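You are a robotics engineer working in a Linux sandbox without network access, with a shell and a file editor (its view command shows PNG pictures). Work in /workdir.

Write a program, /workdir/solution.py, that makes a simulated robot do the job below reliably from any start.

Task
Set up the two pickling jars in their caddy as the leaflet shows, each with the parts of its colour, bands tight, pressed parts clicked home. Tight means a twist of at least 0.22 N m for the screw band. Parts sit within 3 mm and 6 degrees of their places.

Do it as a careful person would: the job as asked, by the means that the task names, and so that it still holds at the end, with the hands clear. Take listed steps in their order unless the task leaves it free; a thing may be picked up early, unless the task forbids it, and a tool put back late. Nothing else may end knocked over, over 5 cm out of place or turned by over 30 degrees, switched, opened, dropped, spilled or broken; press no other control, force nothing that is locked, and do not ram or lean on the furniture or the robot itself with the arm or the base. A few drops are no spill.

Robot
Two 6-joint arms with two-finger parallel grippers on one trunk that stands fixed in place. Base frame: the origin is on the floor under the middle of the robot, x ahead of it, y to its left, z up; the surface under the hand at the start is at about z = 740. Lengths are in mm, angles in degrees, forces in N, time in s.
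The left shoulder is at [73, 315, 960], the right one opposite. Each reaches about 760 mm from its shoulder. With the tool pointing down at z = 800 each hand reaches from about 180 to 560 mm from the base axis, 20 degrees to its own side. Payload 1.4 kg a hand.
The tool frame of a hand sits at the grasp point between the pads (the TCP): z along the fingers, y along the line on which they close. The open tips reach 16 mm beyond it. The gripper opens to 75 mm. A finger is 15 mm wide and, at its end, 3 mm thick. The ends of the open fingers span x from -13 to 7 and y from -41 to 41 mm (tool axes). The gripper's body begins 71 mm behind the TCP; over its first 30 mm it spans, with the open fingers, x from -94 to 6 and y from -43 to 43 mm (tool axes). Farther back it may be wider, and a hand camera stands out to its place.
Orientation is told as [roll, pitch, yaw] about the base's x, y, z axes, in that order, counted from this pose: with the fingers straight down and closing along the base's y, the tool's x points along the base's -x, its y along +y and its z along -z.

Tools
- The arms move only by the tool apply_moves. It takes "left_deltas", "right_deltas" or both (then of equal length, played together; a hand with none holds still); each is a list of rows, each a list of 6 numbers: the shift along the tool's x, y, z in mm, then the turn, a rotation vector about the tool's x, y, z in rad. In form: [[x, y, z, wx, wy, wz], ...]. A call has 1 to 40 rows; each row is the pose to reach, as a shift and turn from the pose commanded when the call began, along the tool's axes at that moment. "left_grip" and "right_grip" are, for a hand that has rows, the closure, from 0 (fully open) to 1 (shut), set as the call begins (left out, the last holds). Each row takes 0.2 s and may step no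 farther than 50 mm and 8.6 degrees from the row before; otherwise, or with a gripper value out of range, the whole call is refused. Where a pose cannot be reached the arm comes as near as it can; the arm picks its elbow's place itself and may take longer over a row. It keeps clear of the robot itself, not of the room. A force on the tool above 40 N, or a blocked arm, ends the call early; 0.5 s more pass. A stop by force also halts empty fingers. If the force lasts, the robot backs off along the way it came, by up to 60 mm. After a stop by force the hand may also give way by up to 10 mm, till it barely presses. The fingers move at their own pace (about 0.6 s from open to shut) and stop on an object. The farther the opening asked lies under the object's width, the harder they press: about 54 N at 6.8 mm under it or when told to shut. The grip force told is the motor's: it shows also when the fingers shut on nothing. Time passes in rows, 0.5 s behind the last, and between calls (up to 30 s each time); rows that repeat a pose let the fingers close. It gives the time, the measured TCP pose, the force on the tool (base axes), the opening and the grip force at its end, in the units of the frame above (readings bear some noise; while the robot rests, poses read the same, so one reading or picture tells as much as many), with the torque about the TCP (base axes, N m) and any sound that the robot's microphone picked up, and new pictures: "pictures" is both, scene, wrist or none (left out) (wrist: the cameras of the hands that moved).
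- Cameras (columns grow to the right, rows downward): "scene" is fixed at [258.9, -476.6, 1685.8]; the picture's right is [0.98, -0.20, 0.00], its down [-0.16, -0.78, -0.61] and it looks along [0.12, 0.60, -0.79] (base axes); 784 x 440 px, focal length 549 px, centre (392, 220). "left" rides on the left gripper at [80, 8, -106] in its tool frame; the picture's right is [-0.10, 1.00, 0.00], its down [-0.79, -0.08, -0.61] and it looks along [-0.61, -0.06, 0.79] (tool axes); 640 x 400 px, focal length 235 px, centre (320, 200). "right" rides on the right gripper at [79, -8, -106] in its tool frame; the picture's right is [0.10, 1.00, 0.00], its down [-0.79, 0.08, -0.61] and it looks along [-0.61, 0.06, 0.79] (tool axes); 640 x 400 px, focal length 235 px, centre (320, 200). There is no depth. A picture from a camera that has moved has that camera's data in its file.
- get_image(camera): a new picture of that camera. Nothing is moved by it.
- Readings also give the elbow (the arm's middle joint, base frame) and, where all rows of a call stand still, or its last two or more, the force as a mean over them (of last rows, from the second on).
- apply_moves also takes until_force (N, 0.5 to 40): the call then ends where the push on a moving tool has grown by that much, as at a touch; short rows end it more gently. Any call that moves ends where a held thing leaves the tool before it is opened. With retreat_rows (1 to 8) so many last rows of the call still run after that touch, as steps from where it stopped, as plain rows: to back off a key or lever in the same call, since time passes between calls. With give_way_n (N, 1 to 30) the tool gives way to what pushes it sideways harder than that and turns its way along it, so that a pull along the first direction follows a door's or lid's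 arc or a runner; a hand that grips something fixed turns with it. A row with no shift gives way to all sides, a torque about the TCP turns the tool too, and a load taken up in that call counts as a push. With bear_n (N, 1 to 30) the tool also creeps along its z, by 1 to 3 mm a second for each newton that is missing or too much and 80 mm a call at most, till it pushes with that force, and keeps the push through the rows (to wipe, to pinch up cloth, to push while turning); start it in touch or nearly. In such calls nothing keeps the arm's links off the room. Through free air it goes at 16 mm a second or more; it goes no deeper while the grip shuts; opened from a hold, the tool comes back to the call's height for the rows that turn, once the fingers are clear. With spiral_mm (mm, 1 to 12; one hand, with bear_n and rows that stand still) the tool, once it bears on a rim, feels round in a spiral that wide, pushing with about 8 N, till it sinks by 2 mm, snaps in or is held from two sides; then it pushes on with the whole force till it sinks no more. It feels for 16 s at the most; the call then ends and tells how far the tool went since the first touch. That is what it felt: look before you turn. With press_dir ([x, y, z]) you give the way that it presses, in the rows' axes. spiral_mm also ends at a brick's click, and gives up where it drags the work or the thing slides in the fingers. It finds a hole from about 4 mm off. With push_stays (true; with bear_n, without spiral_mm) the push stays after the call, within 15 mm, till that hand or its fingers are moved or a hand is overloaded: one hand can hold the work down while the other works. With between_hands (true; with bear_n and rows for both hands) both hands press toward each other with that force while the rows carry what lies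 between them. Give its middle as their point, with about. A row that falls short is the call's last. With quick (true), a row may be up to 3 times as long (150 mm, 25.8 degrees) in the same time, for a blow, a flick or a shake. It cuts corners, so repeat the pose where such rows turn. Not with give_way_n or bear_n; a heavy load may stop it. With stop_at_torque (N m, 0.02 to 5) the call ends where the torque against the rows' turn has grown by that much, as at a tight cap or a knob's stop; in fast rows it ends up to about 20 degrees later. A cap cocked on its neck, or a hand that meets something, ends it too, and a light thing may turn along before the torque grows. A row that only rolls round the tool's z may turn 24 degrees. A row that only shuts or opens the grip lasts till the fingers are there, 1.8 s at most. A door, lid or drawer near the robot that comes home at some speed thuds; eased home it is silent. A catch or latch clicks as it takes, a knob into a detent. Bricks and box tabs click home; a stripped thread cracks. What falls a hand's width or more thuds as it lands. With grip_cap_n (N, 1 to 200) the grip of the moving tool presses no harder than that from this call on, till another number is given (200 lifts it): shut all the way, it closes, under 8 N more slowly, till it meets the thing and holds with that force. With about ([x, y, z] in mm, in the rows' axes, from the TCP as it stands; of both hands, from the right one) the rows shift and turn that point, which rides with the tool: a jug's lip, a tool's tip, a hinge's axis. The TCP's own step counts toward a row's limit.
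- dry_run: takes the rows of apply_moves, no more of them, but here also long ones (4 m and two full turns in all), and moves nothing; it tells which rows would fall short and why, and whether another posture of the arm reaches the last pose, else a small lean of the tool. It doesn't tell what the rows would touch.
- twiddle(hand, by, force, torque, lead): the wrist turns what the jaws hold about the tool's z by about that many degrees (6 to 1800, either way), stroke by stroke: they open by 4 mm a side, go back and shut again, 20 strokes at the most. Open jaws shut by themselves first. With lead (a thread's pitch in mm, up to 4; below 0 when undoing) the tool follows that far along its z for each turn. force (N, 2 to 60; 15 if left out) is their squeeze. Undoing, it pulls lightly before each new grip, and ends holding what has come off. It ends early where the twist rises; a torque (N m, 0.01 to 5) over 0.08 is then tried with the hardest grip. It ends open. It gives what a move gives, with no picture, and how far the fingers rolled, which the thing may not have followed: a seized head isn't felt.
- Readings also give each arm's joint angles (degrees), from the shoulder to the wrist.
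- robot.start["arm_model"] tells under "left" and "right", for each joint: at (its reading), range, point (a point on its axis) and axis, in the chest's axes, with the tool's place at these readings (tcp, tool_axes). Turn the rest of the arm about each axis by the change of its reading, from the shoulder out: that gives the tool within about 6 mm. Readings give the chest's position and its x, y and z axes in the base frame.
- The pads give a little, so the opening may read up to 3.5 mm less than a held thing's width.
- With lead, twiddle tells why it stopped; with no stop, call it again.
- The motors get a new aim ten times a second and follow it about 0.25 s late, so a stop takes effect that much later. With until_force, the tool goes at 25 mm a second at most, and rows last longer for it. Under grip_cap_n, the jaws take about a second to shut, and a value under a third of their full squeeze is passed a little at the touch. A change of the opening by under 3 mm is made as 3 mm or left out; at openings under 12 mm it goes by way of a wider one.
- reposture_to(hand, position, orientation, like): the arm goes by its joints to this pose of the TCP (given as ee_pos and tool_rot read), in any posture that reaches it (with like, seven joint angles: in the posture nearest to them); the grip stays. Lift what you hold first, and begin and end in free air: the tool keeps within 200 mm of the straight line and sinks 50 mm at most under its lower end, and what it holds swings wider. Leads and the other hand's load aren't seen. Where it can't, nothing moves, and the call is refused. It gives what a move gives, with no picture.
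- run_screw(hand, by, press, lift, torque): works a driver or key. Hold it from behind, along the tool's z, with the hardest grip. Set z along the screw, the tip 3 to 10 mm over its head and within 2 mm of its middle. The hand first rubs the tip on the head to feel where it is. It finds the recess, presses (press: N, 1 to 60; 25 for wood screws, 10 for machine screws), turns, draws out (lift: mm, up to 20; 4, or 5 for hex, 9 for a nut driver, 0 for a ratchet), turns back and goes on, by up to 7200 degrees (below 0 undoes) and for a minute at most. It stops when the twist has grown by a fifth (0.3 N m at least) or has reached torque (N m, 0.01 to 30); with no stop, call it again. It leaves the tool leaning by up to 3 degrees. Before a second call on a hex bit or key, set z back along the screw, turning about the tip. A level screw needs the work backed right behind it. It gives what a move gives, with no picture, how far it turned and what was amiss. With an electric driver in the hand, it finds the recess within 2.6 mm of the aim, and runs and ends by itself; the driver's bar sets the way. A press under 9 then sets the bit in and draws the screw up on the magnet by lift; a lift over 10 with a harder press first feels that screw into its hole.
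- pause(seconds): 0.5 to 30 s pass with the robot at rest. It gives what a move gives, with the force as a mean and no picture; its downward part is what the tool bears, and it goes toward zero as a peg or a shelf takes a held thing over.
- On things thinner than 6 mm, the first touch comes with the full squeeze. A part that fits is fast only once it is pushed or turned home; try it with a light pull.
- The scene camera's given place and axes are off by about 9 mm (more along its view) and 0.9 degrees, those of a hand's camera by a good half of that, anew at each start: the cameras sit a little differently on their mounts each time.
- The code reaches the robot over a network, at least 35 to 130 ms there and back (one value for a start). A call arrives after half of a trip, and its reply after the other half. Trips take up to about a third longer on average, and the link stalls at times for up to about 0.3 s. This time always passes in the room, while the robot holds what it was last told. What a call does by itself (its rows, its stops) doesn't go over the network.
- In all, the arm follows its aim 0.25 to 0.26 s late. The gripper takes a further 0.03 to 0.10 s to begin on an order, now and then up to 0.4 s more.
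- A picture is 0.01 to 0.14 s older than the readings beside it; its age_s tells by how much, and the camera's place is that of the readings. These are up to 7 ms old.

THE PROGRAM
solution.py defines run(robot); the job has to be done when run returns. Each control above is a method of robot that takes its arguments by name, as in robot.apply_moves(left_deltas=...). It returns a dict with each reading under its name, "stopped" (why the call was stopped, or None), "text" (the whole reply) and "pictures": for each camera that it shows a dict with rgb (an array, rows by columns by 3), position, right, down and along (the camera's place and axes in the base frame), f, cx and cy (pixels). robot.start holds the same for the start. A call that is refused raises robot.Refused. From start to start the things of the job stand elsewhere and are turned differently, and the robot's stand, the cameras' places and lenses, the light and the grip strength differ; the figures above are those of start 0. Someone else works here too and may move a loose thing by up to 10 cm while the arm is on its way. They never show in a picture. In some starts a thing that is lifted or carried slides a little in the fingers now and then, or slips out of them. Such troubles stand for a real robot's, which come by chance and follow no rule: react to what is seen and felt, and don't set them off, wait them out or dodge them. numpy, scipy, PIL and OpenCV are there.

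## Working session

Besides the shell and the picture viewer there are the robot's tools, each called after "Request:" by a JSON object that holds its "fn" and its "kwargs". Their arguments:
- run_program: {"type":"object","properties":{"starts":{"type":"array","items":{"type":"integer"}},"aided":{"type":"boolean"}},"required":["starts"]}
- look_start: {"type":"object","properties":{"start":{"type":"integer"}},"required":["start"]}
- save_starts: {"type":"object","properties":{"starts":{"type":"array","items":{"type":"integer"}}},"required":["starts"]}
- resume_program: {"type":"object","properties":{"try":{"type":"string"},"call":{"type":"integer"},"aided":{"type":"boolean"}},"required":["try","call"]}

Start 0 reads:
t: 0.0
left_ee_pos: [207.6, 516.0, 965.9]
left_tool_rot: [0.1, -0.1, 0.1]
left_ft_force: [-0.7, 0.2, 0.0]
left_moment: [-0.05, 0.03, -0.01]
left_gripper_width: 75.0
left_grasp_force: 0.1
left_joint angles: [-48.4, 3.6, 0.0, 104.0, 72.2, 90.0, -48.3]
left_elbow: [84.1, 327.0, 1223.2]
right_ee_pos: [298.2, -396.2, 964.0]
right_tool_rot: [-0.4, 0.8, 0.0]
right_ft_force: [-1.3, -0.4, 0.8]
right_moment: [-0.01, 0.0, 0.0]
right_gripper_width: 75.0
right_grasp_force: 0.1
right_joint angles: [-18.5, 6.4, 0.0, 101.6, 72.6, 90.6, -18.5]
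right_elbow: [107.1, -315.9, 1222.0]
chest position: [0.1, 0.0, 960.0]
chest axes: [[1.0, 0.0, 0.0], [0.0, 1.0, 0.0], [0.0, 0.0, 1.0]]
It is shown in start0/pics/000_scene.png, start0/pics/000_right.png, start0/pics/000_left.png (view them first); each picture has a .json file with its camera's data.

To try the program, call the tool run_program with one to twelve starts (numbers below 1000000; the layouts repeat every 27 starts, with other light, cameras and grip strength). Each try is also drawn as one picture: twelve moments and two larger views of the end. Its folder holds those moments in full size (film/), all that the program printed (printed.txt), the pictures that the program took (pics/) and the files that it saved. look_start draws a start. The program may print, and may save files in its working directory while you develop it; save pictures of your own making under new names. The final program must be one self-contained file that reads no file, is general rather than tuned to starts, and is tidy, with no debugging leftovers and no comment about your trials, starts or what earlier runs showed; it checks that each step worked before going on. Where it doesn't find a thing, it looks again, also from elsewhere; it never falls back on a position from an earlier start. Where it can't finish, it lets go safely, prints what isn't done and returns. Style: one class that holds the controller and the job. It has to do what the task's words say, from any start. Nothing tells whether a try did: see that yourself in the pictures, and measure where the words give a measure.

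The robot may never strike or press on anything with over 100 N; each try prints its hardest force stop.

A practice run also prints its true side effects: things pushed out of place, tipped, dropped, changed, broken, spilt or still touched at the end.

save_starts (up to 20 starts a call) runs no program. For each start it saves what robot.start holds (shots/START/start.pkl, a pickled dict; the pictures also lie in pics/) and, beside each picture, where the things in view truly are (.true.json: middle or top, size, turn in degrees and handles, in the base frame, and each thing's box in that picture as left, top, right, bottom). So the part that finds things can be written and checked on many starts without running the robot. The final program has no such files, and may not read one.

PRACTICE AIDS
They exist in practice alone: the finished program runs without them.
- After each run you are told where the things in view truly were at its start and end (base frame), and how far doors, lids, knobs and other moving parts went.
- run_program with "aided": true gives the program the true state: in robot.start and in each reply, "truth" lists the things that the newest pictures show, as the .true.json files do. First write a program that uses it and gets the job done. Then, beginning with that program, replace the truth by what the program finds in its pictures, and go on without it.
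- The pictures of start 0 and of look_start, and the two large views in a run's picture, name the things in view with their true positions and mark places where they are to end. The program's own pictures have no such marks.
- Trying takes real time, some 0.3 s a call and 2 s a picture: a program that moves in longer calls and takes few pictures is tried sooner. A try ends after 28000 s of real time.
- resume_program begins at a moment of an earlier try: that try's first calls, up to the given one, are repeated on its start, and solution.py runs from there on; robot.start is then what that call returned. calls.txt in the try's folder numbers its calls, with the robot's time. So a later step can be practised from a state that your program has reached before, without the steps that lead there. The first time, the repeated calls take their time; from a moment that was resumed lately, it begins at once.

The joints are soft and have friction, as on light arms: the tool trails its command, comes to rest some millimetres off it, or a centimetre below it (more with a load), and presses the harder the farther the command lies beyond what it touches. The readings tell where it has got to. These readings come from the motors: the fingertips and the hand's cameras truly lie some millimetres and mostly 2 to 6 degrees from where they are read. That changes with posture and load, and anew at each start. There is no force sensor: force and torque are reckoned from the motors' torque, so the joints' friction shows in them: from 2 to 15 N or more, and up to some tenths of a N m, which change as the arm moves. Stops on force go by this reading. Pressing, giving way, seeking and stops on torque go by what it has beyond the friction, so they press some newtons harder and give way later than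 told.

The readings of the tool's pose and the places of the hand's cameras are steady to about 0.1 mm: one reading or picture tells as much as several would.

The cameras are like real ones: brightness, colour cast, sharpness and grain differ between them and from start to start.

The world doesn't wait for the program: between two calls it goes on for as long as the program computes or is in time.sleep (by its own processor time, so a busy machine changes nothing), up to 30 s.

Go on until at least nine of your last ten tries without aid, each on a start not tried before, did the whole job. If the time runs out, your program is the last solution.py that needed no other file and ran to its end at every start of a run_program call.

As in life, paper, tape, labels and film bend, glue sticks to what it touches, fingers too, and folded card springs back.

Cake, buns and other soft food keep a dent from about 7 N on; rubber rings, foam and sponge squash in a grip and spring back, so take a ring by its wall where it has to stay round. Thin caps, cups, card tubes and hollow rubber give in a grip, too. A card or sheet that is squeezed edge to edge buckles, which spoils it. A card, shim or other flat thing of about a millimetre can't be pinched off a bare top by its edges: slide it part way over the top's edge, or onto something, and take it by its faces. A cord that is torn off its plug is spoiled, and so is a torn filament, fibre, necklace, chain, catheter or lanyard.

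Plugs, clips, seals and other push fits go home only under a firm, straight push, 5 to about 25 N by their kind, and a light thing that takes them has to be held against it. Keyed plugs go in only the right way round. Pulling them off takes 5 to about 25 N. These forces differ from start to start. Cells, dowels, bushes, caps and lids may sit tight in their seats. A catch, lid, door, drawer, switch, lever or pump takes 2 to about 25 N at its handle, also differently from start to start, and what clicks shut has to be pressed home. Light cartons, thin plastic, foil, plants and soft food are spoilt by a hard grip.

```bash
cd /workdir; ls -laR . | head -50; cat start0/pics/*.json; nproc; free -g; python3 -c "import sys, numpy, scipy, cv2, PIL; print(sys.version, numpy.__version__, scipy.__version__, cv2.__version__, PIL.__version__)"
```

```text
.:
total 16
drwxr-xr-x  4 agent agent 4096 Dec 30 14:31 .
drwxr-xr-x 22 root  root  4096 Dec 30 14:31 ..
drwxr-xr-x  2 agent agent 4096 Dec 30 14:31 pics
drwxr-xr-x  3 agent agent 4096 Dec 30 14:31 start0

./pics:
total 8
drwxr-xr-x 2 agent agent 4096 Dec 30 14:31 .
drwxr-xr-x 4 agent agent 4096 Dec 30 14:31 ..

./start0:
total 12
drwxr-xr-x 3 agent agent 4096 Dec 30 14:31 .
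drwxr-xr-x 4 agent agent 4096 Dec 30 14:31 ..
drwxr-xr-x 2 agent agent 4096 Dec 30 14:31 pics

./start0/pics:
total 1304
drwxr-xr-x 2 agent agent   4096 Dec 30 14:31 .
drwxr-xr-x 3 agent agent   4096 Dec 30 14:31 ..
-rw-r--r-- 1 agent agent    195 Jan  1  1970 000_left.json
-rw-r--r-- 1 agent agent 413693 Jan  1  1970 000_left.png
-rw-r--r-- 1 agent agent    198 Jan  1  1970 000_right.json
-rw-r--r-- 1 agent agent 373901 Jan  1  1970 000_right.png
-rw-r--r-- 1 agent agent    197 Jan  1  1970 000_scene.json
-rw-r--r-- 1 agent agent 524017 Jan  1  1970 000_scene.png
{"position": [128.5, 522.5, 1072.8], "right": [0.095, 0.9955, 0.0028], "down": [0.7868, -0.0767, 0.6125], "along": [0.6098, -0.0559, -0.7905], "f": 235.3, "cx": 320.0, "cy": 200.0, "age_s": 0.03}{"position": [220.3, -402.8, 1071.4], "right": [-0.0979, 0.9952, -0.0041], "down": [0.7956, 0.0807, 0.6004], "along": [0.5979, 0.0555, -0.7997], "f": 235.3, "cx": 320.0, "cy": 200.0, "age_s": 0.036}{"position": [258.9, -476.6, 1685.8], "right": [0.9806, -0.1962, 0.0], "down": [-0.1553, -0.7761, -0.6112], "along": [0.1199, 0.5993, -0.7915], "f": 548.6, "cx": 392.0, "cy": 220.0, "age_s": 0.086}2
               total        used        free      shared  buff/cache   available
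Mem:               3           0           3           0           0           3
Swap:              0           0           0
3.13.15 (main, Aug  5 2026, 12:25:43) [GCC 15.3.0] 2.3.5 1.16.1 4.12.0 12.3.0
```

View /workdir/start0/pics/000_scene.png

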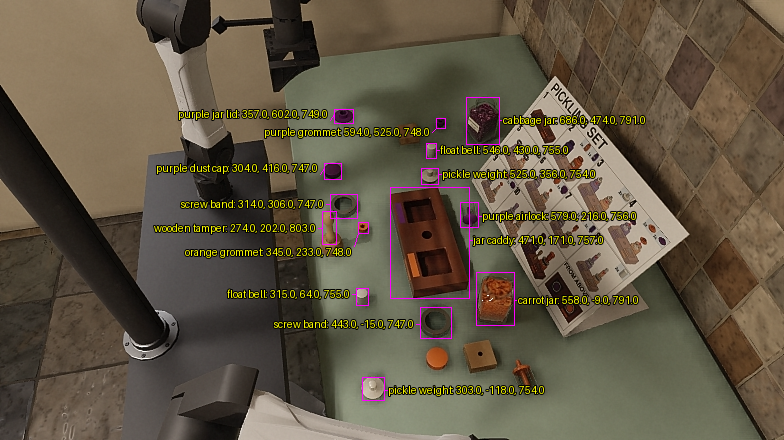

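View /workdir/start0/pics/000_right.png

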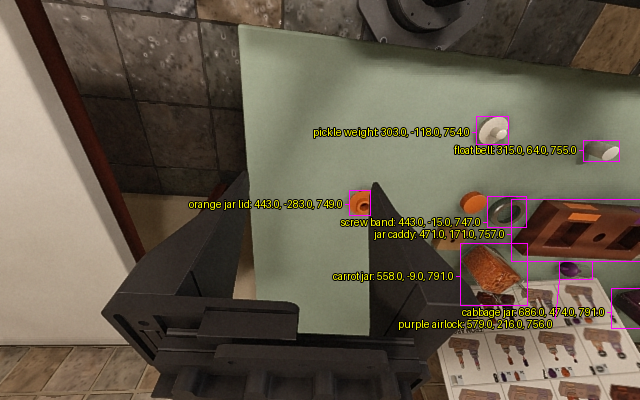

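View /workdir/start0/pics/000_left.png

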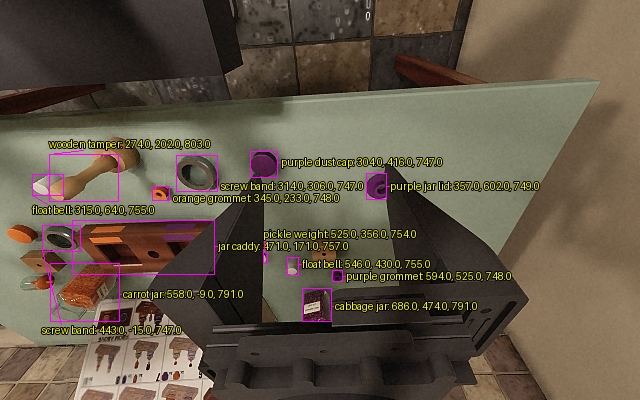

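Request:
{"fn": "save_starts", "kwargs": {"starts": [0,1,2,3,4,5,6,7,8,9,10,11,12,13,14,15,16,17,18,19]}}

```text
shots/0: start.pkl, pics/000_scene.true.json, pics/000_right.true.json, pics/000_left.true.json
shots/1: start.pkl, pics/000_scene.true.json, pics/000_right.true.json, pics/000_left.true.json
shots/2: start.pkl, pics/000_scene.true.json, pics/000_right.true.json, pics/000_left.true.json
shots/3: start.pkl, pics/000_scene.true.json, pics/000_right.true.json, pics/000_left.true.json
shots/4: start.pkl, pics/000_scene.true.json, pics/000_right.true.json, pics/000_left.true.json
shots/5: start.pkl, pics/000_scene.true.json, pics/000_right.true.json, pics/000_left.true.json
shots/6: start.pkl, pics/000_scene.true.json, pics/000_right.true.json, pics/000_left.true.json
shots/7: start.pkl, pics/000_scene.true.json, pics/000_right.true.json, pics/000_left.true.json
shots/8: start.pkl, pics/000_scene.true.json, pics/000_right.true.json, pics/000_left.true.json
shots/9: start.pkl, pics/000_scene.true.json, pics/000_right.true.json, pics/000_left.true.json
shots/10: start.pkl, pics/000_scene.true.json, pics/000_right.true.json, pics/000_left.true.json
shots/11: start.pkl, pics/000_scene.true.json, pics/000_right.true.json, pics/000_left.true.json
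shots/12: start.pkl, pics/000_scene.true.json, pics/000_right.true.json, pics/000_left.true.json
shots/13: start.pkl, pics/000_scene.true.json, pics/000_right.true.json, pics/000_left.true.json
shots/14: start.pkl, pics/000_scene.true.json, pics/000_right.true.json, pics/000_left.true.json
shots/15: start.pkl, pics/000_scene.true.json, pics/000_right.true.json, pics/000_left.true.json
shots/16: start.pkl, pics/000_scene.true.json, pics/000_right.true.json, pics/000_left.true.json
shots/17: start.pkl, pics/000_scene.true.json, pics/000_right.true.json, pics/000_left.true.json
shots/18: start.pkl, pics/000_scene.true.json, pics/000_right.true.json, pics/000_left.true.json
shots/19: start.pkl, pics/000_scene.true.json, pics/000_right.true.json, pics/000_left.true.json
```

Request:
{"fn": "save_starts", "kwargs": {"starts": [20,21,22,23,24,25,26,27,28,29,30,31,32,33,34,35,36,37,38,39]}}

```text
shots/20: start.pkl, pics/000_scene.true.json, pics/000_right.true.json, pics/000_left.true.json
shots/21: start.pkl, pics/000_scene.true.json, pics/000_right.true.json, pics/000_left.true.json
shots/22: start.pkl, pics/000_scene.true.json, pics/000_right.true.json, pics/000_left.true.json
shots/23: start.pkl, pics/000_scene.true.json, pics/000_right.true.json, pics/000_left.true.json
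shots/24: start.pkl, pics/000_scene.true.json, pics/000_right.true.json, pics/000_left.true.json
shots/25: start.pkl, pics/000_scene.true.json, pics/000_right.true.json, pics/000_left.true.json
shots/26: start.pkl, pics/000_scene.true.json, pics/000_right.true.json, pics/000_left.true.json
shots/27: start.pkl, pics/000_scene.true.json, pics/000_right.true.json, pics/000_left.true.json
shots/28: start.pkl, pics/000_scene.true.json, pics/000_right.true.json, pics/000_left.true.json
shots/29: start.pkl, pics/000_scene.true.json, pics/000_right.true.json, pics/000_left.true.json
shots/30: start.pkl, pics/000_scene.true.json, pics/000_right.true.json, pics/000_left.true.json
shots/31: start.pkl, pics/000_scene.true.json, pics/000_right.true.json, pics/000_left.true.json
shots/32: start.pkl, pics/000_scene.true.json, pics/000_right.true.json, pics/000_left.true.json
shots/33: start.pkl, pics/000_scene.true.json, pics/000_right.true.json, pics/000_left.true.json
shots/34: start.pkl, pics/000_scene.true.json, pics/000_right.true.json, pics/000_left.true.json
shots/35: start.pkl, pics/000_scene.true.json, pics/000_right.true.json, pics/000_left.true.json
shots/36: start.pkl, pics/000_scene.true.json, pics/000_right.true.json, pics/000_left.true.json
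shots/37: start.pkl, pics/000_scene.true.json, pics/000_right.true.json, pics/000_left.true.json
shots/38: start.pkl, pics/000_scene.true.json, pics/000_right.true.json, pics/000_left.true.json
shots/39: start.pkl, pics/000_scene.true.json, pics/000_right.true.json, pics/000_left.true.json
```

```bash
cd /workdir; ls -R shots/0; cat shots/0/pics/000_scene.true.json; echo; python3 -c "
import pickle
d=pickle.load(open('shots/0/start.pkl','rb'))
for k,v in d.items():
    if k=='pictures':
        for c,p in v.items(): print(c,{kk:(vv.shape if kk=='rgb' else vv) for kk,vv in p.items()})
    else: print(k,':',v)
"
```

```text
shots/0:
pics
start.pkl

shots/0/pics:
000_left.json
000_left.png
000_left.true.json
000_right.json
000_right.png
000_right.true.json
000_scene.json
000_scene.png
000_scene.true.json
{"time_s": 0.0, "things": [{"name": "jar caddy", "centre": [471.0, 171.0, 757.0], "size": [250.0, 110.0, 34.0], "yaw": -91.0, "tilt": 0, "foot_top_z": [740.0, 774.0], "box": [390, 187, 469, 298]}, {"name": "cabbage jar", "centre": [686.0, 474.0, 791.0], "size": [58.0, 58.0, 102.0], "yaw": -69.0, "tilt": 0, "foot_top_z": [740.0, 842.0], "box": [466, 97, 499, 144]}, {"name": "pickle weight", "centre": [525.0, 356.0, 754.0], "size": [40.0, 40.0, 28.0], "yaw": -32.0, "tilt": 0, "foot_top_z": [740.0, 767.0], "box": [421, 168, 438, 184]}, {"name": "purple jar lid", "centre": [357.0, 602.0, 749.0], "size": [50.0, 50.0, 18.0], "yaw": 151.0, "tilt": 0, "foot_top_z": [740.0, 758.0], "box": [334, 109, 353, 123]}, {"name": "float bell", "centre": [546.0, 430.0, 755.0], "size": [22.0, 22.0, 30.0], "yaw": -39.0, "tilt": 0, "foot_top_z": [740.0, 770.0], "box": [426, 143, 436, 158]}, {"name": "carrot jar", "centre": [558.0, -9.0, 791.0], "size": [58.0, 58.0, 102.0], "yaw": 159.0, "tilt":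 0, "foot_top_z": [740.0, 842.0], "box": [476, 272, 514, 325]}, {"name": "pickle weight", "centre": [303.0, -118.0, 754.0], "size": [40.0, 40.0, 28.0], "yaw": 119.0, "tilt": 0, "foot_top_z": [740.0, 767.0], "box": [362, 377, 384, 400]}, {"name": "orange jar lid", "centre": [443.0, -283.0, 749.0], "size": [50.0, 50.0, 18.0], "yaw": -164.0, "tilt": 0, "foot_top_z": [740.0, 758.0]}, {"name": "float bell", "centre": [315.0, 64.0, 755.0], "size": [22.0, 22.0, 30.0], "yaw": -138.0, "tilt": 0, "foot_top_z": [740.0, 770.0], "box": [356, 288, 368, 305]}, {"name": "wooden tamper", "centre": [274.0, 202.0, 803.0], "size": [22.0, 22.0, 104.0], "yaw": -104.0, "tilt": 0, "foot_top_z": [751.0, 855.0], "box": [322, 211, 336, 244]}, {"name": "screw band", "centre": [314.0, 306.0, 747.0], "size": [58.0, 58.0, 15.0], "yaw": -11.0, "tilt": 0, "foot_top_z": [740.0, 755.0], "box": [330, 194, 357, 218]}, {"name": "purple grommet", "centre": [594.0, 525.0, 748.0], "size": [22.0, 22.0, 17.0], "yaw": 140.0, "tilt": 0, "foot_top_z": [740.0, 757.0], "box": [436, 118, 445, 128]}, {"name": "purple airlock", "centre": [579.0, 216.0, 756.0], "size": [33.0, 33.0, 60.0], "yaw": -100.0, "tilt": 90, "foot_top_z": [740.0, 773.0], "box": [460, 202, 478, 227]}, {"name": "purple dust cap", "centre": [304.0, 416.0, 747.0], "size": [39.0, 39.0, 14.0], "yaw": -21.0, "tilt": 0, "foot_top_z": [740.0, 754.0], "box": [324, 163, 341, 179]}, {"name": "screw band", "centre": [443.0, -15.0, 747.0], "size": [58.0, 58.0, 15.0], "yaw": 176.0, "tilt": 0, "foot_top_z": [740.0, 755.0], "box": [420, 307, 451, 338]}, {"name": "orange grommet", "centre": [345.0, 233.0, 748.0], "size": [22.0, 22.0, 17.0], "yaw": 28.0, "tilt": 0, "foot_top_z": [740.0, 757.0], "box": [358, 222, 368, 233]}]}
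stopped : None
text : t: 0.0
left_ee_pos: [207.6, 516.0, 965.9]
left_tool_rot: [0.1, -0.1, 0.1]
left_ft_force: [-0.7, 0.2, 0.0]
left_moment: [-0.05, 0.03, -0.01]
left_gripper_width: 75.0
left_grasp_force: 0.1
left_joint angles: [-48.4, 3.6, 0.0, 104.0, 72.2, 90.0, -48.3]
left_elbow: [84.1, 327.0, 1223.2]
right_ee_pos: [298.2, -396.2, 964.0]
right_tool_rot: [-0.4, 0.8, 0.0]
right_ft_force: [-1.3, -0.4, 0.8]
right_moment: [-0.01, 0.0, 0.0]
right_gripper_width: 75.0
right_grasp_force: 0.1
right_joint angles: [-18.5, 6.4, 0.0, 101.6, 72.6, 90.6, -18.5]
right_elbow: [107.1, -315.9, 1222.0]
chest position: [0.1, 0.0, 960.0]
chest axes: [[1.0, 0.0, 0.0], [0.0, 1.0, 0.0], [0.0, 0.0, 1.0]]
t : 0.0
left_ee_pos : [207.6, 516.0, 965.9]
left_tool_rot : [0.1, -0.1, 0.1]
left_ft_force : [-0.7, 0.2, 0.0]
left_moment : [-0.05, 0.03, -0.01]
left_gripper_width : 75.0
left_grasp_force : 0.1
left_joint angles : [-48.4, 3.6, 0.0, 104.0, 72.2, 90.0, -48.3]
left_elbow : [84.1, 327.0, 1223.2]
right_ee_pos : [298.2, -396.2, 964.0]
right_tool_rot : [-0.4, 0.8, 0.0]
right_ft_force : [-1.3, -0.4, 0.8]
right_moment : [-0.01, 0.0, 0.0]
right_gripper_width : 75.0
right_grasp_force : 0.1
right_joint angles : [-18.5, 6.4, 0.0, 101.6, 72.6, 90.6, -18.5]
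right_elbow : [107.1, -315.9, 1222.0]
chest position : [0.1, 0.0, 960.0]
chest axes : [[1.0, 0.0, 0.0], [0.0, 1.0, 0.0], [0.0, 0.0, 1.0]]
scene {'position': array([ 258.9, -476.6, 1685.8]), 'right': array([ 0.9806, -0.1962,  0.    ]), 'down': array([-0.1553, -0.7761, -0.6112]), 'along': array([ 0.1199,  0.5993, -0.7915]), 'f': 548.6, 'cx': 392.0, 'cy': 220.0, 'age_s': 0.086, 'rgb': (440, 784, 3)}
right {'position': array([ 220.3, -402.8, 1071.4]), 'right': array([-0.0979,  0.9952, -0.0041]), 'down': array([0.7956, 0.0807, 0.6004]), 'along': array([ 0.5979,  0.0555, -0.7997]), 'f': 235.3, 'cx': 320.0, 'cy': 200.0, 'age_s': 0.036, 'rgb': (400, 640, 3)}
left {'position': array([ 128.5,  522.5, 1072.8]), 'right': array([0.095 , 0.9955, 0.0028]), 'down': array([ 0.7868, -0.0767,  0.6125]), 'along': array([ 0.6098, -0.0559, -0.7905]), 'f': 235.3, 'cx': 320.0, 'cy': 200.0, 'age_s': 0.03, 'rgb': (400, 640, 3)}
arm_model : {'left': {'at': [-48.39, 3.62, 0.0, 104.04, 72.21, 90.03, -48.26], 'range': [[-148.0, 173.0], [-88.0, 118.0], [0.0, 0.0], [2.0, 175.0], [-88.0, 88.0], [2.0, 178.0], [-118.0, 118.0]], 'point': [[60.0, 300.0, -40.9], [73.3, 314.9, 0.0], [73.3, 314.9, 0.0], [84.4, 327.4, 263.5], [251.5, 515.6, 246.3], [277.8, 545.2, 172.4], [251.6, 515.8, 137.0]], 'axis': [[0.0, 0.0, -1.0], [-0.7476, 0.6641, 0.0], [0.0, 0.0, 0.0], [-0.7476, 0.6641, 0.0], [-0.7476, 0.6641, 0.0], [0.6641, 0.7476, 0.0023], [-0.0012, -0.002, 1.0]], 'slides': [False, False, False, False, False, False, False], 'tcp': [207.8, 515.9, 5.9], 'tool_axes': [[-1.0, -0.0022, -0.0012], [-0.0022, 1.0, 0.002], [0.0012, 0.002, -1.0]]}, 'right': {'at': [-18.45, 6.4, 0.0, 101.61, 72.63, 90.6, -18.48], 'range': [[-148.0, 173.0], [-88.0, 118.0], [0.0, 0.0], [2.0, 175.0], [-88.0, 88.0], [2.0, 178.0], [-118.0, 118.0]], 'point':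 [[60.0, -300.0, -40.9], [79.0, -306.3, 0.0], [79.0, -306.3, 0.0], [106.9, -315.6, 262.4], [345.5, -395.2, 243.7], [382.2, -407.5, 169.2], [344.2, -395.2, 134.4]], 'axis': [[0.0, 0.0, 1.0], [0.3165, 0.9486, 0.0], [0.0, 0.0, 0.0], [0.3165, 0.9486, 0.0], [0.3165, 0.9486, 0.0], [-0.9485, 0.3165, 0.0112], [-0.0139, -0.0064, -0.9999]], 'slides': [False, False, False, False, False, False, False], 'tcp': [298.4, -396.1, 4.0], 'tool_axes': [[-0.9999, -0.0005, 0.0139], [-0.0006, 1.0, -0.0064], [-0.0139, -0.0064, -0.9999]]}}
```

```bash
cd /workdir; mkdir -p v; python3 -c "
from PIL import Image
for s in [0,1,2,3]:
    im=Image.open(f'shots/{s}/pics/000_scene.png').convert('RGB')
    im.resize((1568,880),Image.LANCZOS).save(f'v/s{s}.png')
im=Image.open('shots/0/pics/000_scene.png').convert('RGB').crop((460,60,700,350))
im.resize((240*4,290*4),Image.BICUBIC).save('v/leaf.png')
"
python3 - <<'E'
import json
for s in range(0,3):
    seen={}
    for c in ['scene','left','right']:
        for t in json.load(open(f'/workdir/shots/{s}/pics/000_{c}.true.json'))['things']:
            seen[(t['name'],tuple(t['centre']))]=t
    print(s)
    for k in sorted(seen): print('  ',{a:b for a,b in seen[k].items() if a!='box'})
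E
```

```text
0
   {'name': 'cabbage jar', 'centre': [686.0, 474.0, 791.0], 'size': [58.0, 58.0, 102.0], 'yaw': -69.0, 'tilt': 0, 'foot_top_z': [740.0, 842.0]}
   {'name': 'carrot jar', 'centre': [558.0, -9.0, 791.0], 'size': [58.0, 58.0, 102.0], 'yaw': 159.0, 'tilt': 0, 'foot_top_z': [740.0, 842.0]}
   {'name': 'float bell', 'centre': [315.0, 64.0, 755.0], 'size': [22.0, 22.0, 30.0], 'yaw': -138.0, 'tilt': 0, 'foot_top_z': [740.0, 770.0]}
   {'name': 'float bell', 'centre': [546.0, 430.0, 755.0], 'size': [22.0, 22.0, 30.0], 'yaw': -39.0, 'tilt': 0, 'foot_top_z': [740.0, 770.0]}
   {'name': 'jar caddy', 'centre': [471.0, 171.0, 757.0], 'size': [250.0, 110.0, 34.0], 'yaw': -91.0, 'tilt': 0, 'foot_top_z': [740.0, 774.0]}
   {'name': 'orange grommet', 'centre': [345.0, 233.0, 748.0], 'size': [22.0, 22.0, 17.0], 'yaw': 28.0, 'tilt': 0, 'foot_top_z': [740.0, 757.0]}
   {'name': 'orange jar lid', 'centre': [443.0, -283.0, 749.0], 'size': [50.0, 50.0, 18.0], 'yaw': -164.0, 'tilt': 0, 'foot_top_z': [740.0, 758.0]}
   {'name': 'pickle weight', 'centre': [303.0, -118.0, 754.0], 'size': [40.0, 40.0, 28.0], 'yaw': 119.0, 'tilt': 0, 'foot_top_z': [740.0, 767.0]}
   {'name': 'pickle weight', 'centre': [525.0, 356.0, 754.0], 'size': [40.0, 40.0, 28.0], 'yaw': -32.0, 'tilt': 0, 'foot_top_z': [740.0, 767.0]}
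   {'name': 'purple airlock', 'centre': [579.0, 216.0, 756.0], 'size': [33.0, 33.0, 60.0], 'yaw': -100.0, 'tilt': 90, 'foot_top_z': [740.0, 773.0]}
   {'name': 'purple dust cap', 'centre': [304.0, 416.0, 747.0], 'size': [39.0, 39.0, 14.0], 'yaw': -21.0, 'tilt': 0, 'foot_top_z': [740.0, 754.0]}
   {'name': 'purple grommet', 'centre': [594.0, 525.0, 748.0], 'size': [22.0, 22.0, 17.0], 'yaw': 140.0, 'tilt': 0, 'foot_top_z': [740.0, 757.0]}
   {'name': 'purple jar lid', 'centre': [357.0, 602.0, 749.0], 'size': [50.0, 50.0, 18.0], 'yaw': 151.0, 'tilt': 0, 'foot_top_z': [740.0, 758.0]}
   {'name': 'screw band', 'centre': [314.0, 306.0, 747.0], 'size': [58.0, 58.0, 15.0], 'yaw': -11.0, 'tilt': 0, 'foot_top_z': [740.0, 755.0]}
   {'name': 'screw band', 'centre': [443.0, -15.0, 747.0], 'size': [58.0, 58.0, 15.0], 'yaw': 176.0, 'tilt': 0, 'foot_top_z': [740.0, 755.0]}
   {'name': 'wooden tamper', 'centre': [274.0, 202.0, 803.0], 'size': [22.0, 22.0, 104.0], 'yaw': -104.0, 'tilt': 0, 'foot_top_z': [751.0, 855.0]}
1
   {'name': 'cabbage jar', 'centre': [516.0, 129.0, 791.0], 'size': [58.0, 58.0, 102.0], 'yaw': -62.0, 'tilt': 0, 'foot_top_z': [740.0, 842.0]}
   {'name': 'carrot jar', 'centre': [610.0, 31.0, 791.0], 'size': [58.0, 58.0, 102.0], 'yaw': -142.0, 'tilt': 0, 'foot_top_z': [740.0, 842.0]}
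   {'name': 'float bell', 'centre': [459.0, -345.0, 755.0], 'size': [22.0, 22.0, 30.0], 'yaw': -65.0, 'tilt': 0, 'foot_top_z': [740.0, 770.0]}
   {'name': 'float bell', 'centre': [475.0, 293.0, 755.0], 'size': [22.0, 22.0, 30.0], 'yaw': 176.0, 'tilt': 0, 'foot_top_z': [740.0, 770.0]}
   {'name': 'jar caddy', 'centre': [489.0, -55.0, 757.0], 'size': [250.0, 110.0, 34.0], 'yaw': -91.0, 'tilt': 0, 'foot_top_z': [740.0, 774.0]}
   {'name': 'orange grommet', 'centre': [638.0, -360.0, 748.0], 'size': [22.0, 22.0, 17.0], 'yaw': 116.0, 'tilt': 0, 'foot_top_z': [740.0, 757.0]}
   {'name': 'orange jar lid', 'centre': [338.0, -234.0, 749.0], 'size': [50.0, 50.0, 18.0], 'yaw': -21.0, 'tilt': 0, 'foot_top_z': [740.0, 758.0]}
   {'name': 'pickle weight', 'centre': [460.0, 234.0, 754.0], 'size': [40.0, 40.0, 28.0], 'yaw': -146.0, 'tilt': 0, 'foot_top_z': [740.0, 767.0]}
   {'name': 'pickle weight', 'centre': [577.0, -259.0, 754.0], 'size': [40.0, 40.0, 28.0], 'yaw': 134.0, 'tilt': 0, 'foot_top_z': [740.0, 767.0]}
   {'name': 'purple airlock', 'centre': [676.0, 209.0, 756.0], 'size': [33.0, 33.0, 60.0], 'yaw': -32.0, 'tilt': 90, 'foot_top_z': [740.0, 773.0]}
   {'name': 'purple dust cap', 'centre': [462.0, 352.0, 747.0], 'size': [39.0, 39.0, 14.0], 'yaw': -103.0, 'tilt': 0, 'foot_top_z': [740.0, 754.0]}
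   {'name': 'purple grommet', 'centre': [358.0, 141.0, 748.0], 'size': [22.0, 22.0, 17.0], 'yaw': 173.0, 'tilt': 0, 'foot_top_z': [740.0, 757.0]}
   {'name': 'purple jar lid', 'centre': [489.0, 443.0, 749.0], 'size': [50.0, 50.0, 18.0], 'yaw': 54.0, 'tilt': 0, 'foot_top_z': [740.0, 758.0]}
   {'name': 'screw band', 'centre': [302.0, 265.0, 747.0], 'size': [58.0, 58.0, 15.0], 'yaw': 84.0, 'tilt': 0, 'foot_top_z': [740.0, 755.0]}
   {'name': 'screw band', 'centre': [345.0, -34.0, 747.0], 'size': [58.0, 58.0, 15.0], 'yaw': 78.0, 'tilt': 0, 'foot_top_z': [740.0, 755.0]}
   {'name': 'wooden tamper', 'centre': [332.0, -117.0, 803.0], 'size': [22.0, 22.0, 104.0], 'yaw': -62.0, 'tilt': 0, 'foot_top_z': [751.0, 855.0]}
2
   {'name': 'cabbage jar', 'centre': [421.0, 447.0, 791.0], 'size': [58.0, 58.0, 102.0], 'yaw': -80.0, 'tilt': 0, 'foot_top_z': [740.0, 842.0]}
   {'name': 'carrot jar', 'centre': [415.0, -209.0, 791.0], 'size': [58.0, 58.0, 102.0], 'yaw': -11.0, 'tilt': 0, 'foot_top_z': [740.0, 842.0]}
   {'name': 'float bell', 'centre': [319.0, -166.0, 755.0], 'size': [22.0, 22.0, 30.0], 'yaw': -76.0, 'tilt': 0, 'foot_top_z': [740.0, 770.0]}
   {'name': 'float bell', 'centre': [351.0, 300.0, 755.0], 'size': [22.0, 22.0, 30.0], 'yaw': -178.0, 'tilt': 0, 'foot_top_z': [740.0, 770.0]}
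   {'name': 'jar caddy', 'centre': [463.0, 207.0, 757.0], 'size': [250.0, 110.0, 34.0], 'yaw': -99.0, 'tilt': 0, 'foot_top_z': [740.0, 774.0]}
   {'name': 'orange grommet', 'centre': [545.0, -22.0, 748.0], 'size': [22.0, 22.0, 17.0], 'yaw': 89.0, 'tilt': 0, 'foot_top_z': [740.0, 757.0]}
   {'name': 'orange jar lid', 'centre': [283.0, -63.0, 749.0], 'size': [50.0, 50.0, 18.0], 'yaw': 29.0, 'tilt': 0, 'foot_top_z': [740.0, 758.0]}
   {'name': 'pickle weight', 'centre': [362.0, 2.0, 754.0], 'size': [40.0, 40.0, 28.0], 'yaw': -130.0, 'tilt': 0, 'foot_top_z': [740.0, 767.0]}
   {'name': 'pickle weight', 'centre': [484.0, -35.0, 754.0], 'size': [40.0, 40.0, 28.0], 'yaw': 10.0, 'tilt': 0, 'foot_top_z': [740.0, 767.0]}
   {'name': 'purple airlock', 'centre': [516.0, 410.0, 756.0], 'size': [33.0, 33.0, 60.0], 'yaw': 39.0, 'tilt': 90, 'foot_top_z': [740.0, 773.0]}
   {'name': 'purple dust cap', 'centre': [645.0, 543.0, 747.0], 'size': [39.0, 39.0, 14.0], 'yaw': -110.0, 'tilt': 0, 'foot_top_z': [740.0, 754.0]}
   {'name': 'purple grommet', 'centre': [292.0, 587.0, 748.0], 'size': [22.0, 22.0, 17.0], 'yaw': -18.0, 'tilt': 0, 'foot_top_z': [740.0, 757.0]}
   {'name': 'purple jar lid', 'centre': [412.0, 571.0, 749.0], 'size': [50.0, 50.0, 18.0], 'yaw': -94.0, 'tilt': 0, 'foot_top_z': [740.0, 758.0]}
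   {'name': 'screw band', 'centre': [291.0, 461.0, 747.0], 'size': [58.0, 58.0, 15.0], 'yaw': -133.0, 'tilt': 0, 'foot_top_z': [740.0, 755.0]}
   {'name': 'screw band', 'centre': [371.0, -98.0, 747.0], 'size': [58.0, 58.0, 15.0], 'yaw': 5.0, 'tilt': 0, 'foot_top_z': [740.0, 755.0]}
   {'name': 'wooden tamper', 'centre': [277.0, 221.0, 803.0], 'size': [22.0, 22.0, 104.0], 'yaw': -127.0, 'tilt': 0, 'foot_top_z': [751.0, 855.0]}
```

View /workdir/v/s0.png

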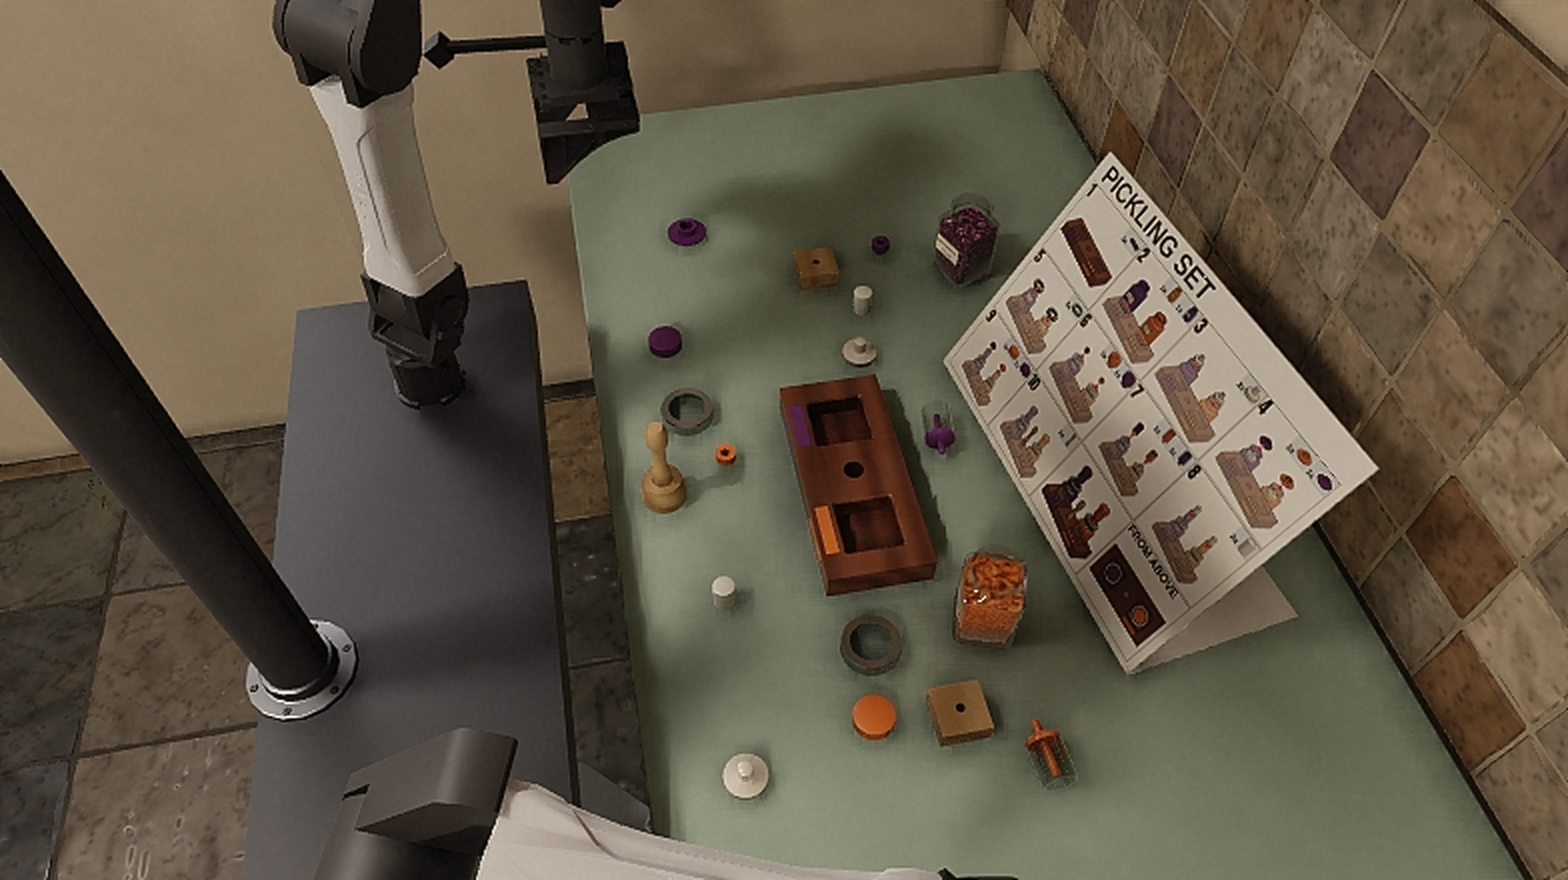

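View /workdir/v/leaf.png

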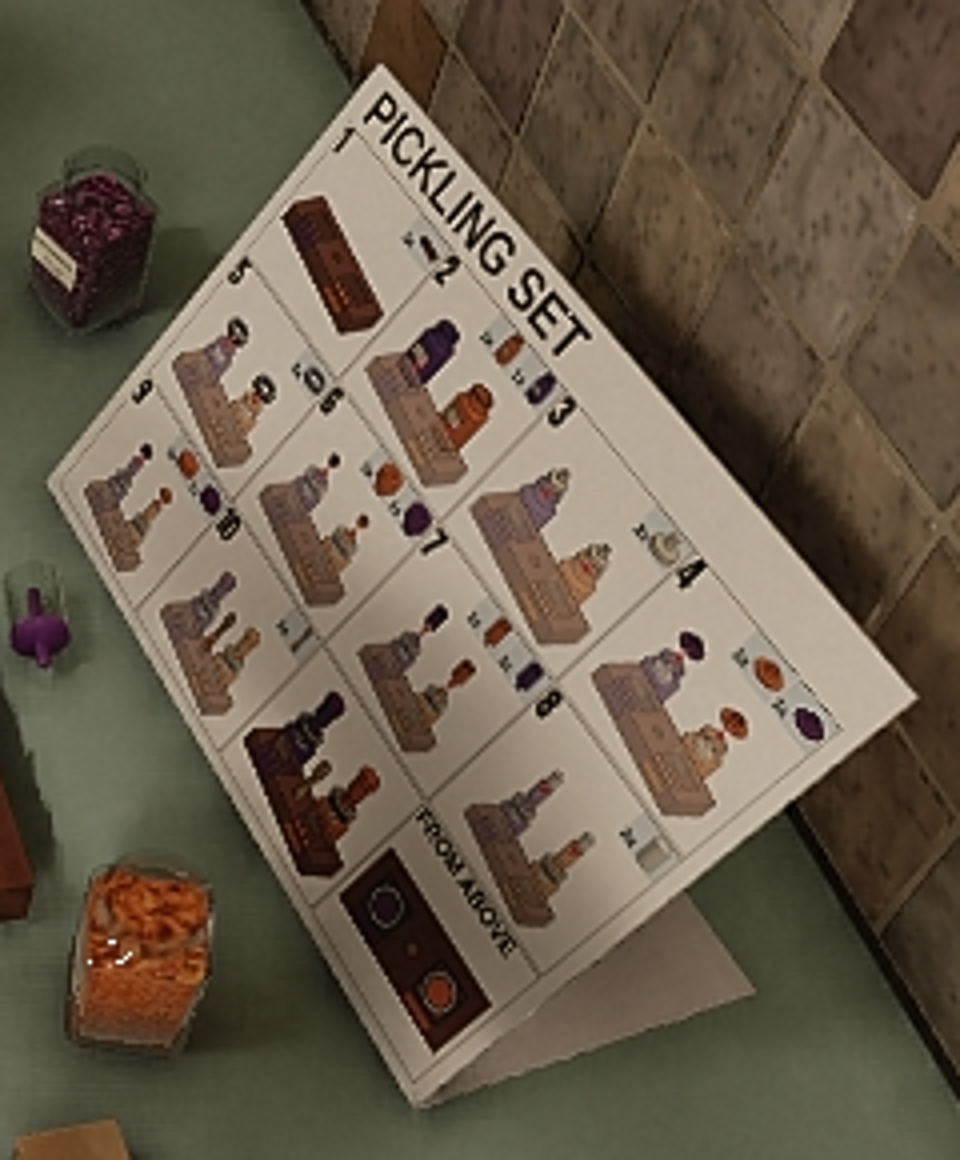

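View /workdir/v/s1.png

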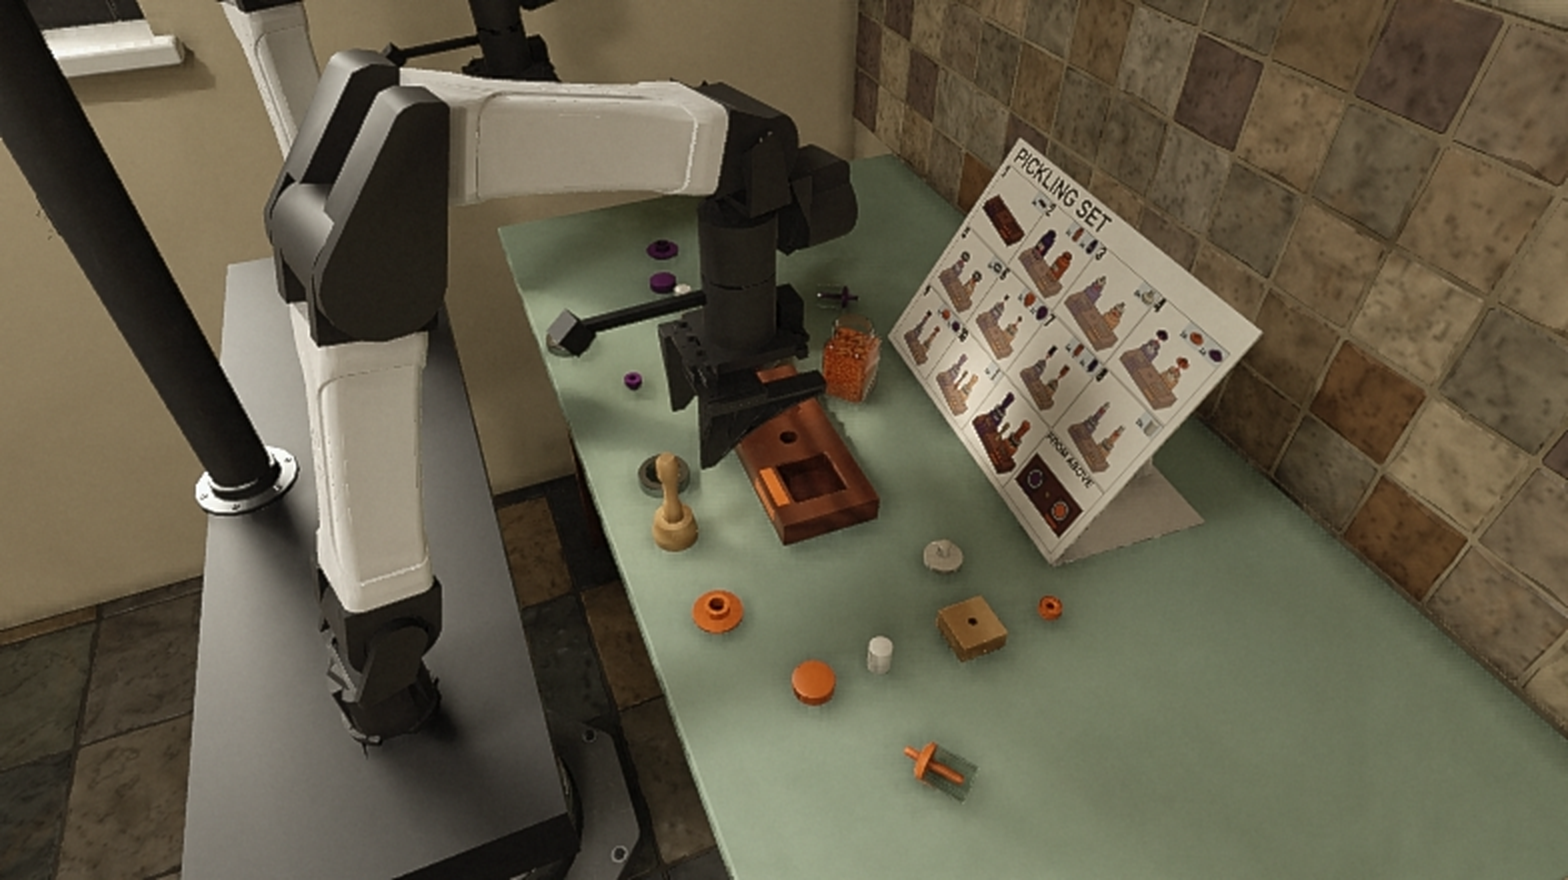

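View /workdir/v/s2.png

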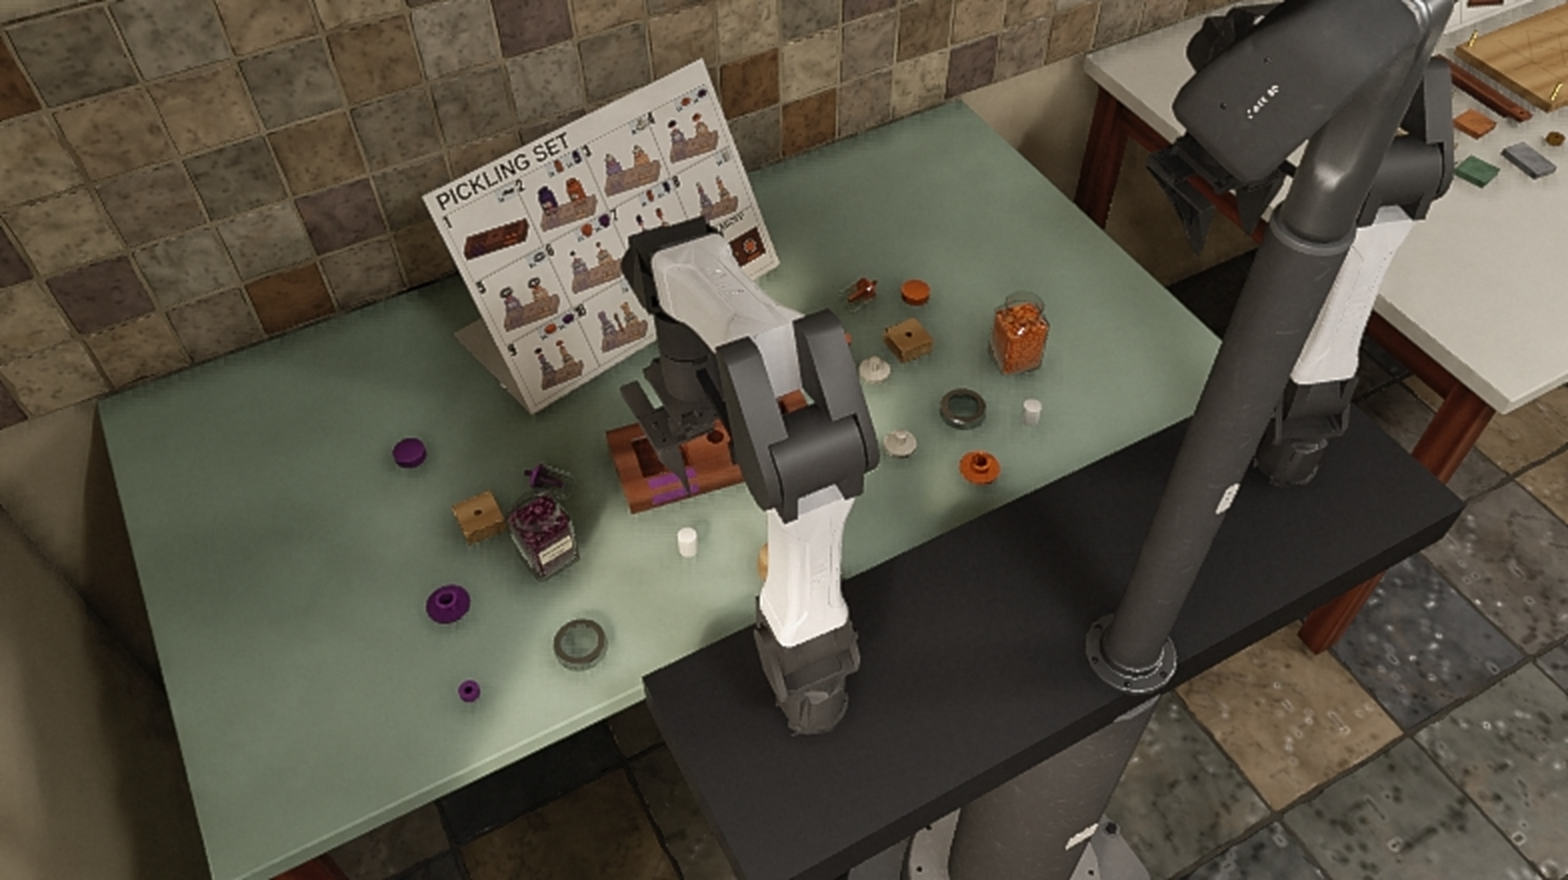

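```bash
cd /workdir; python3 - <<'E'
from PIL import Image, ImageDraw
for k in range(3):
    W=Image.new('RGB',(784*3,440*3))
    for i in range(9):
        s=k*9+i
        im=Image.open(f'shots/{s}/pics/000_scene.png').convert('RGB')
        ImageDraw.Draw(im).text((5,5),str(s),fill=(255,255,0))
        W.paste(im,(784*(i%3),440*(i//3)))
    W.save(f'v/all{k}.png')
E
```

```text
(no output)
```

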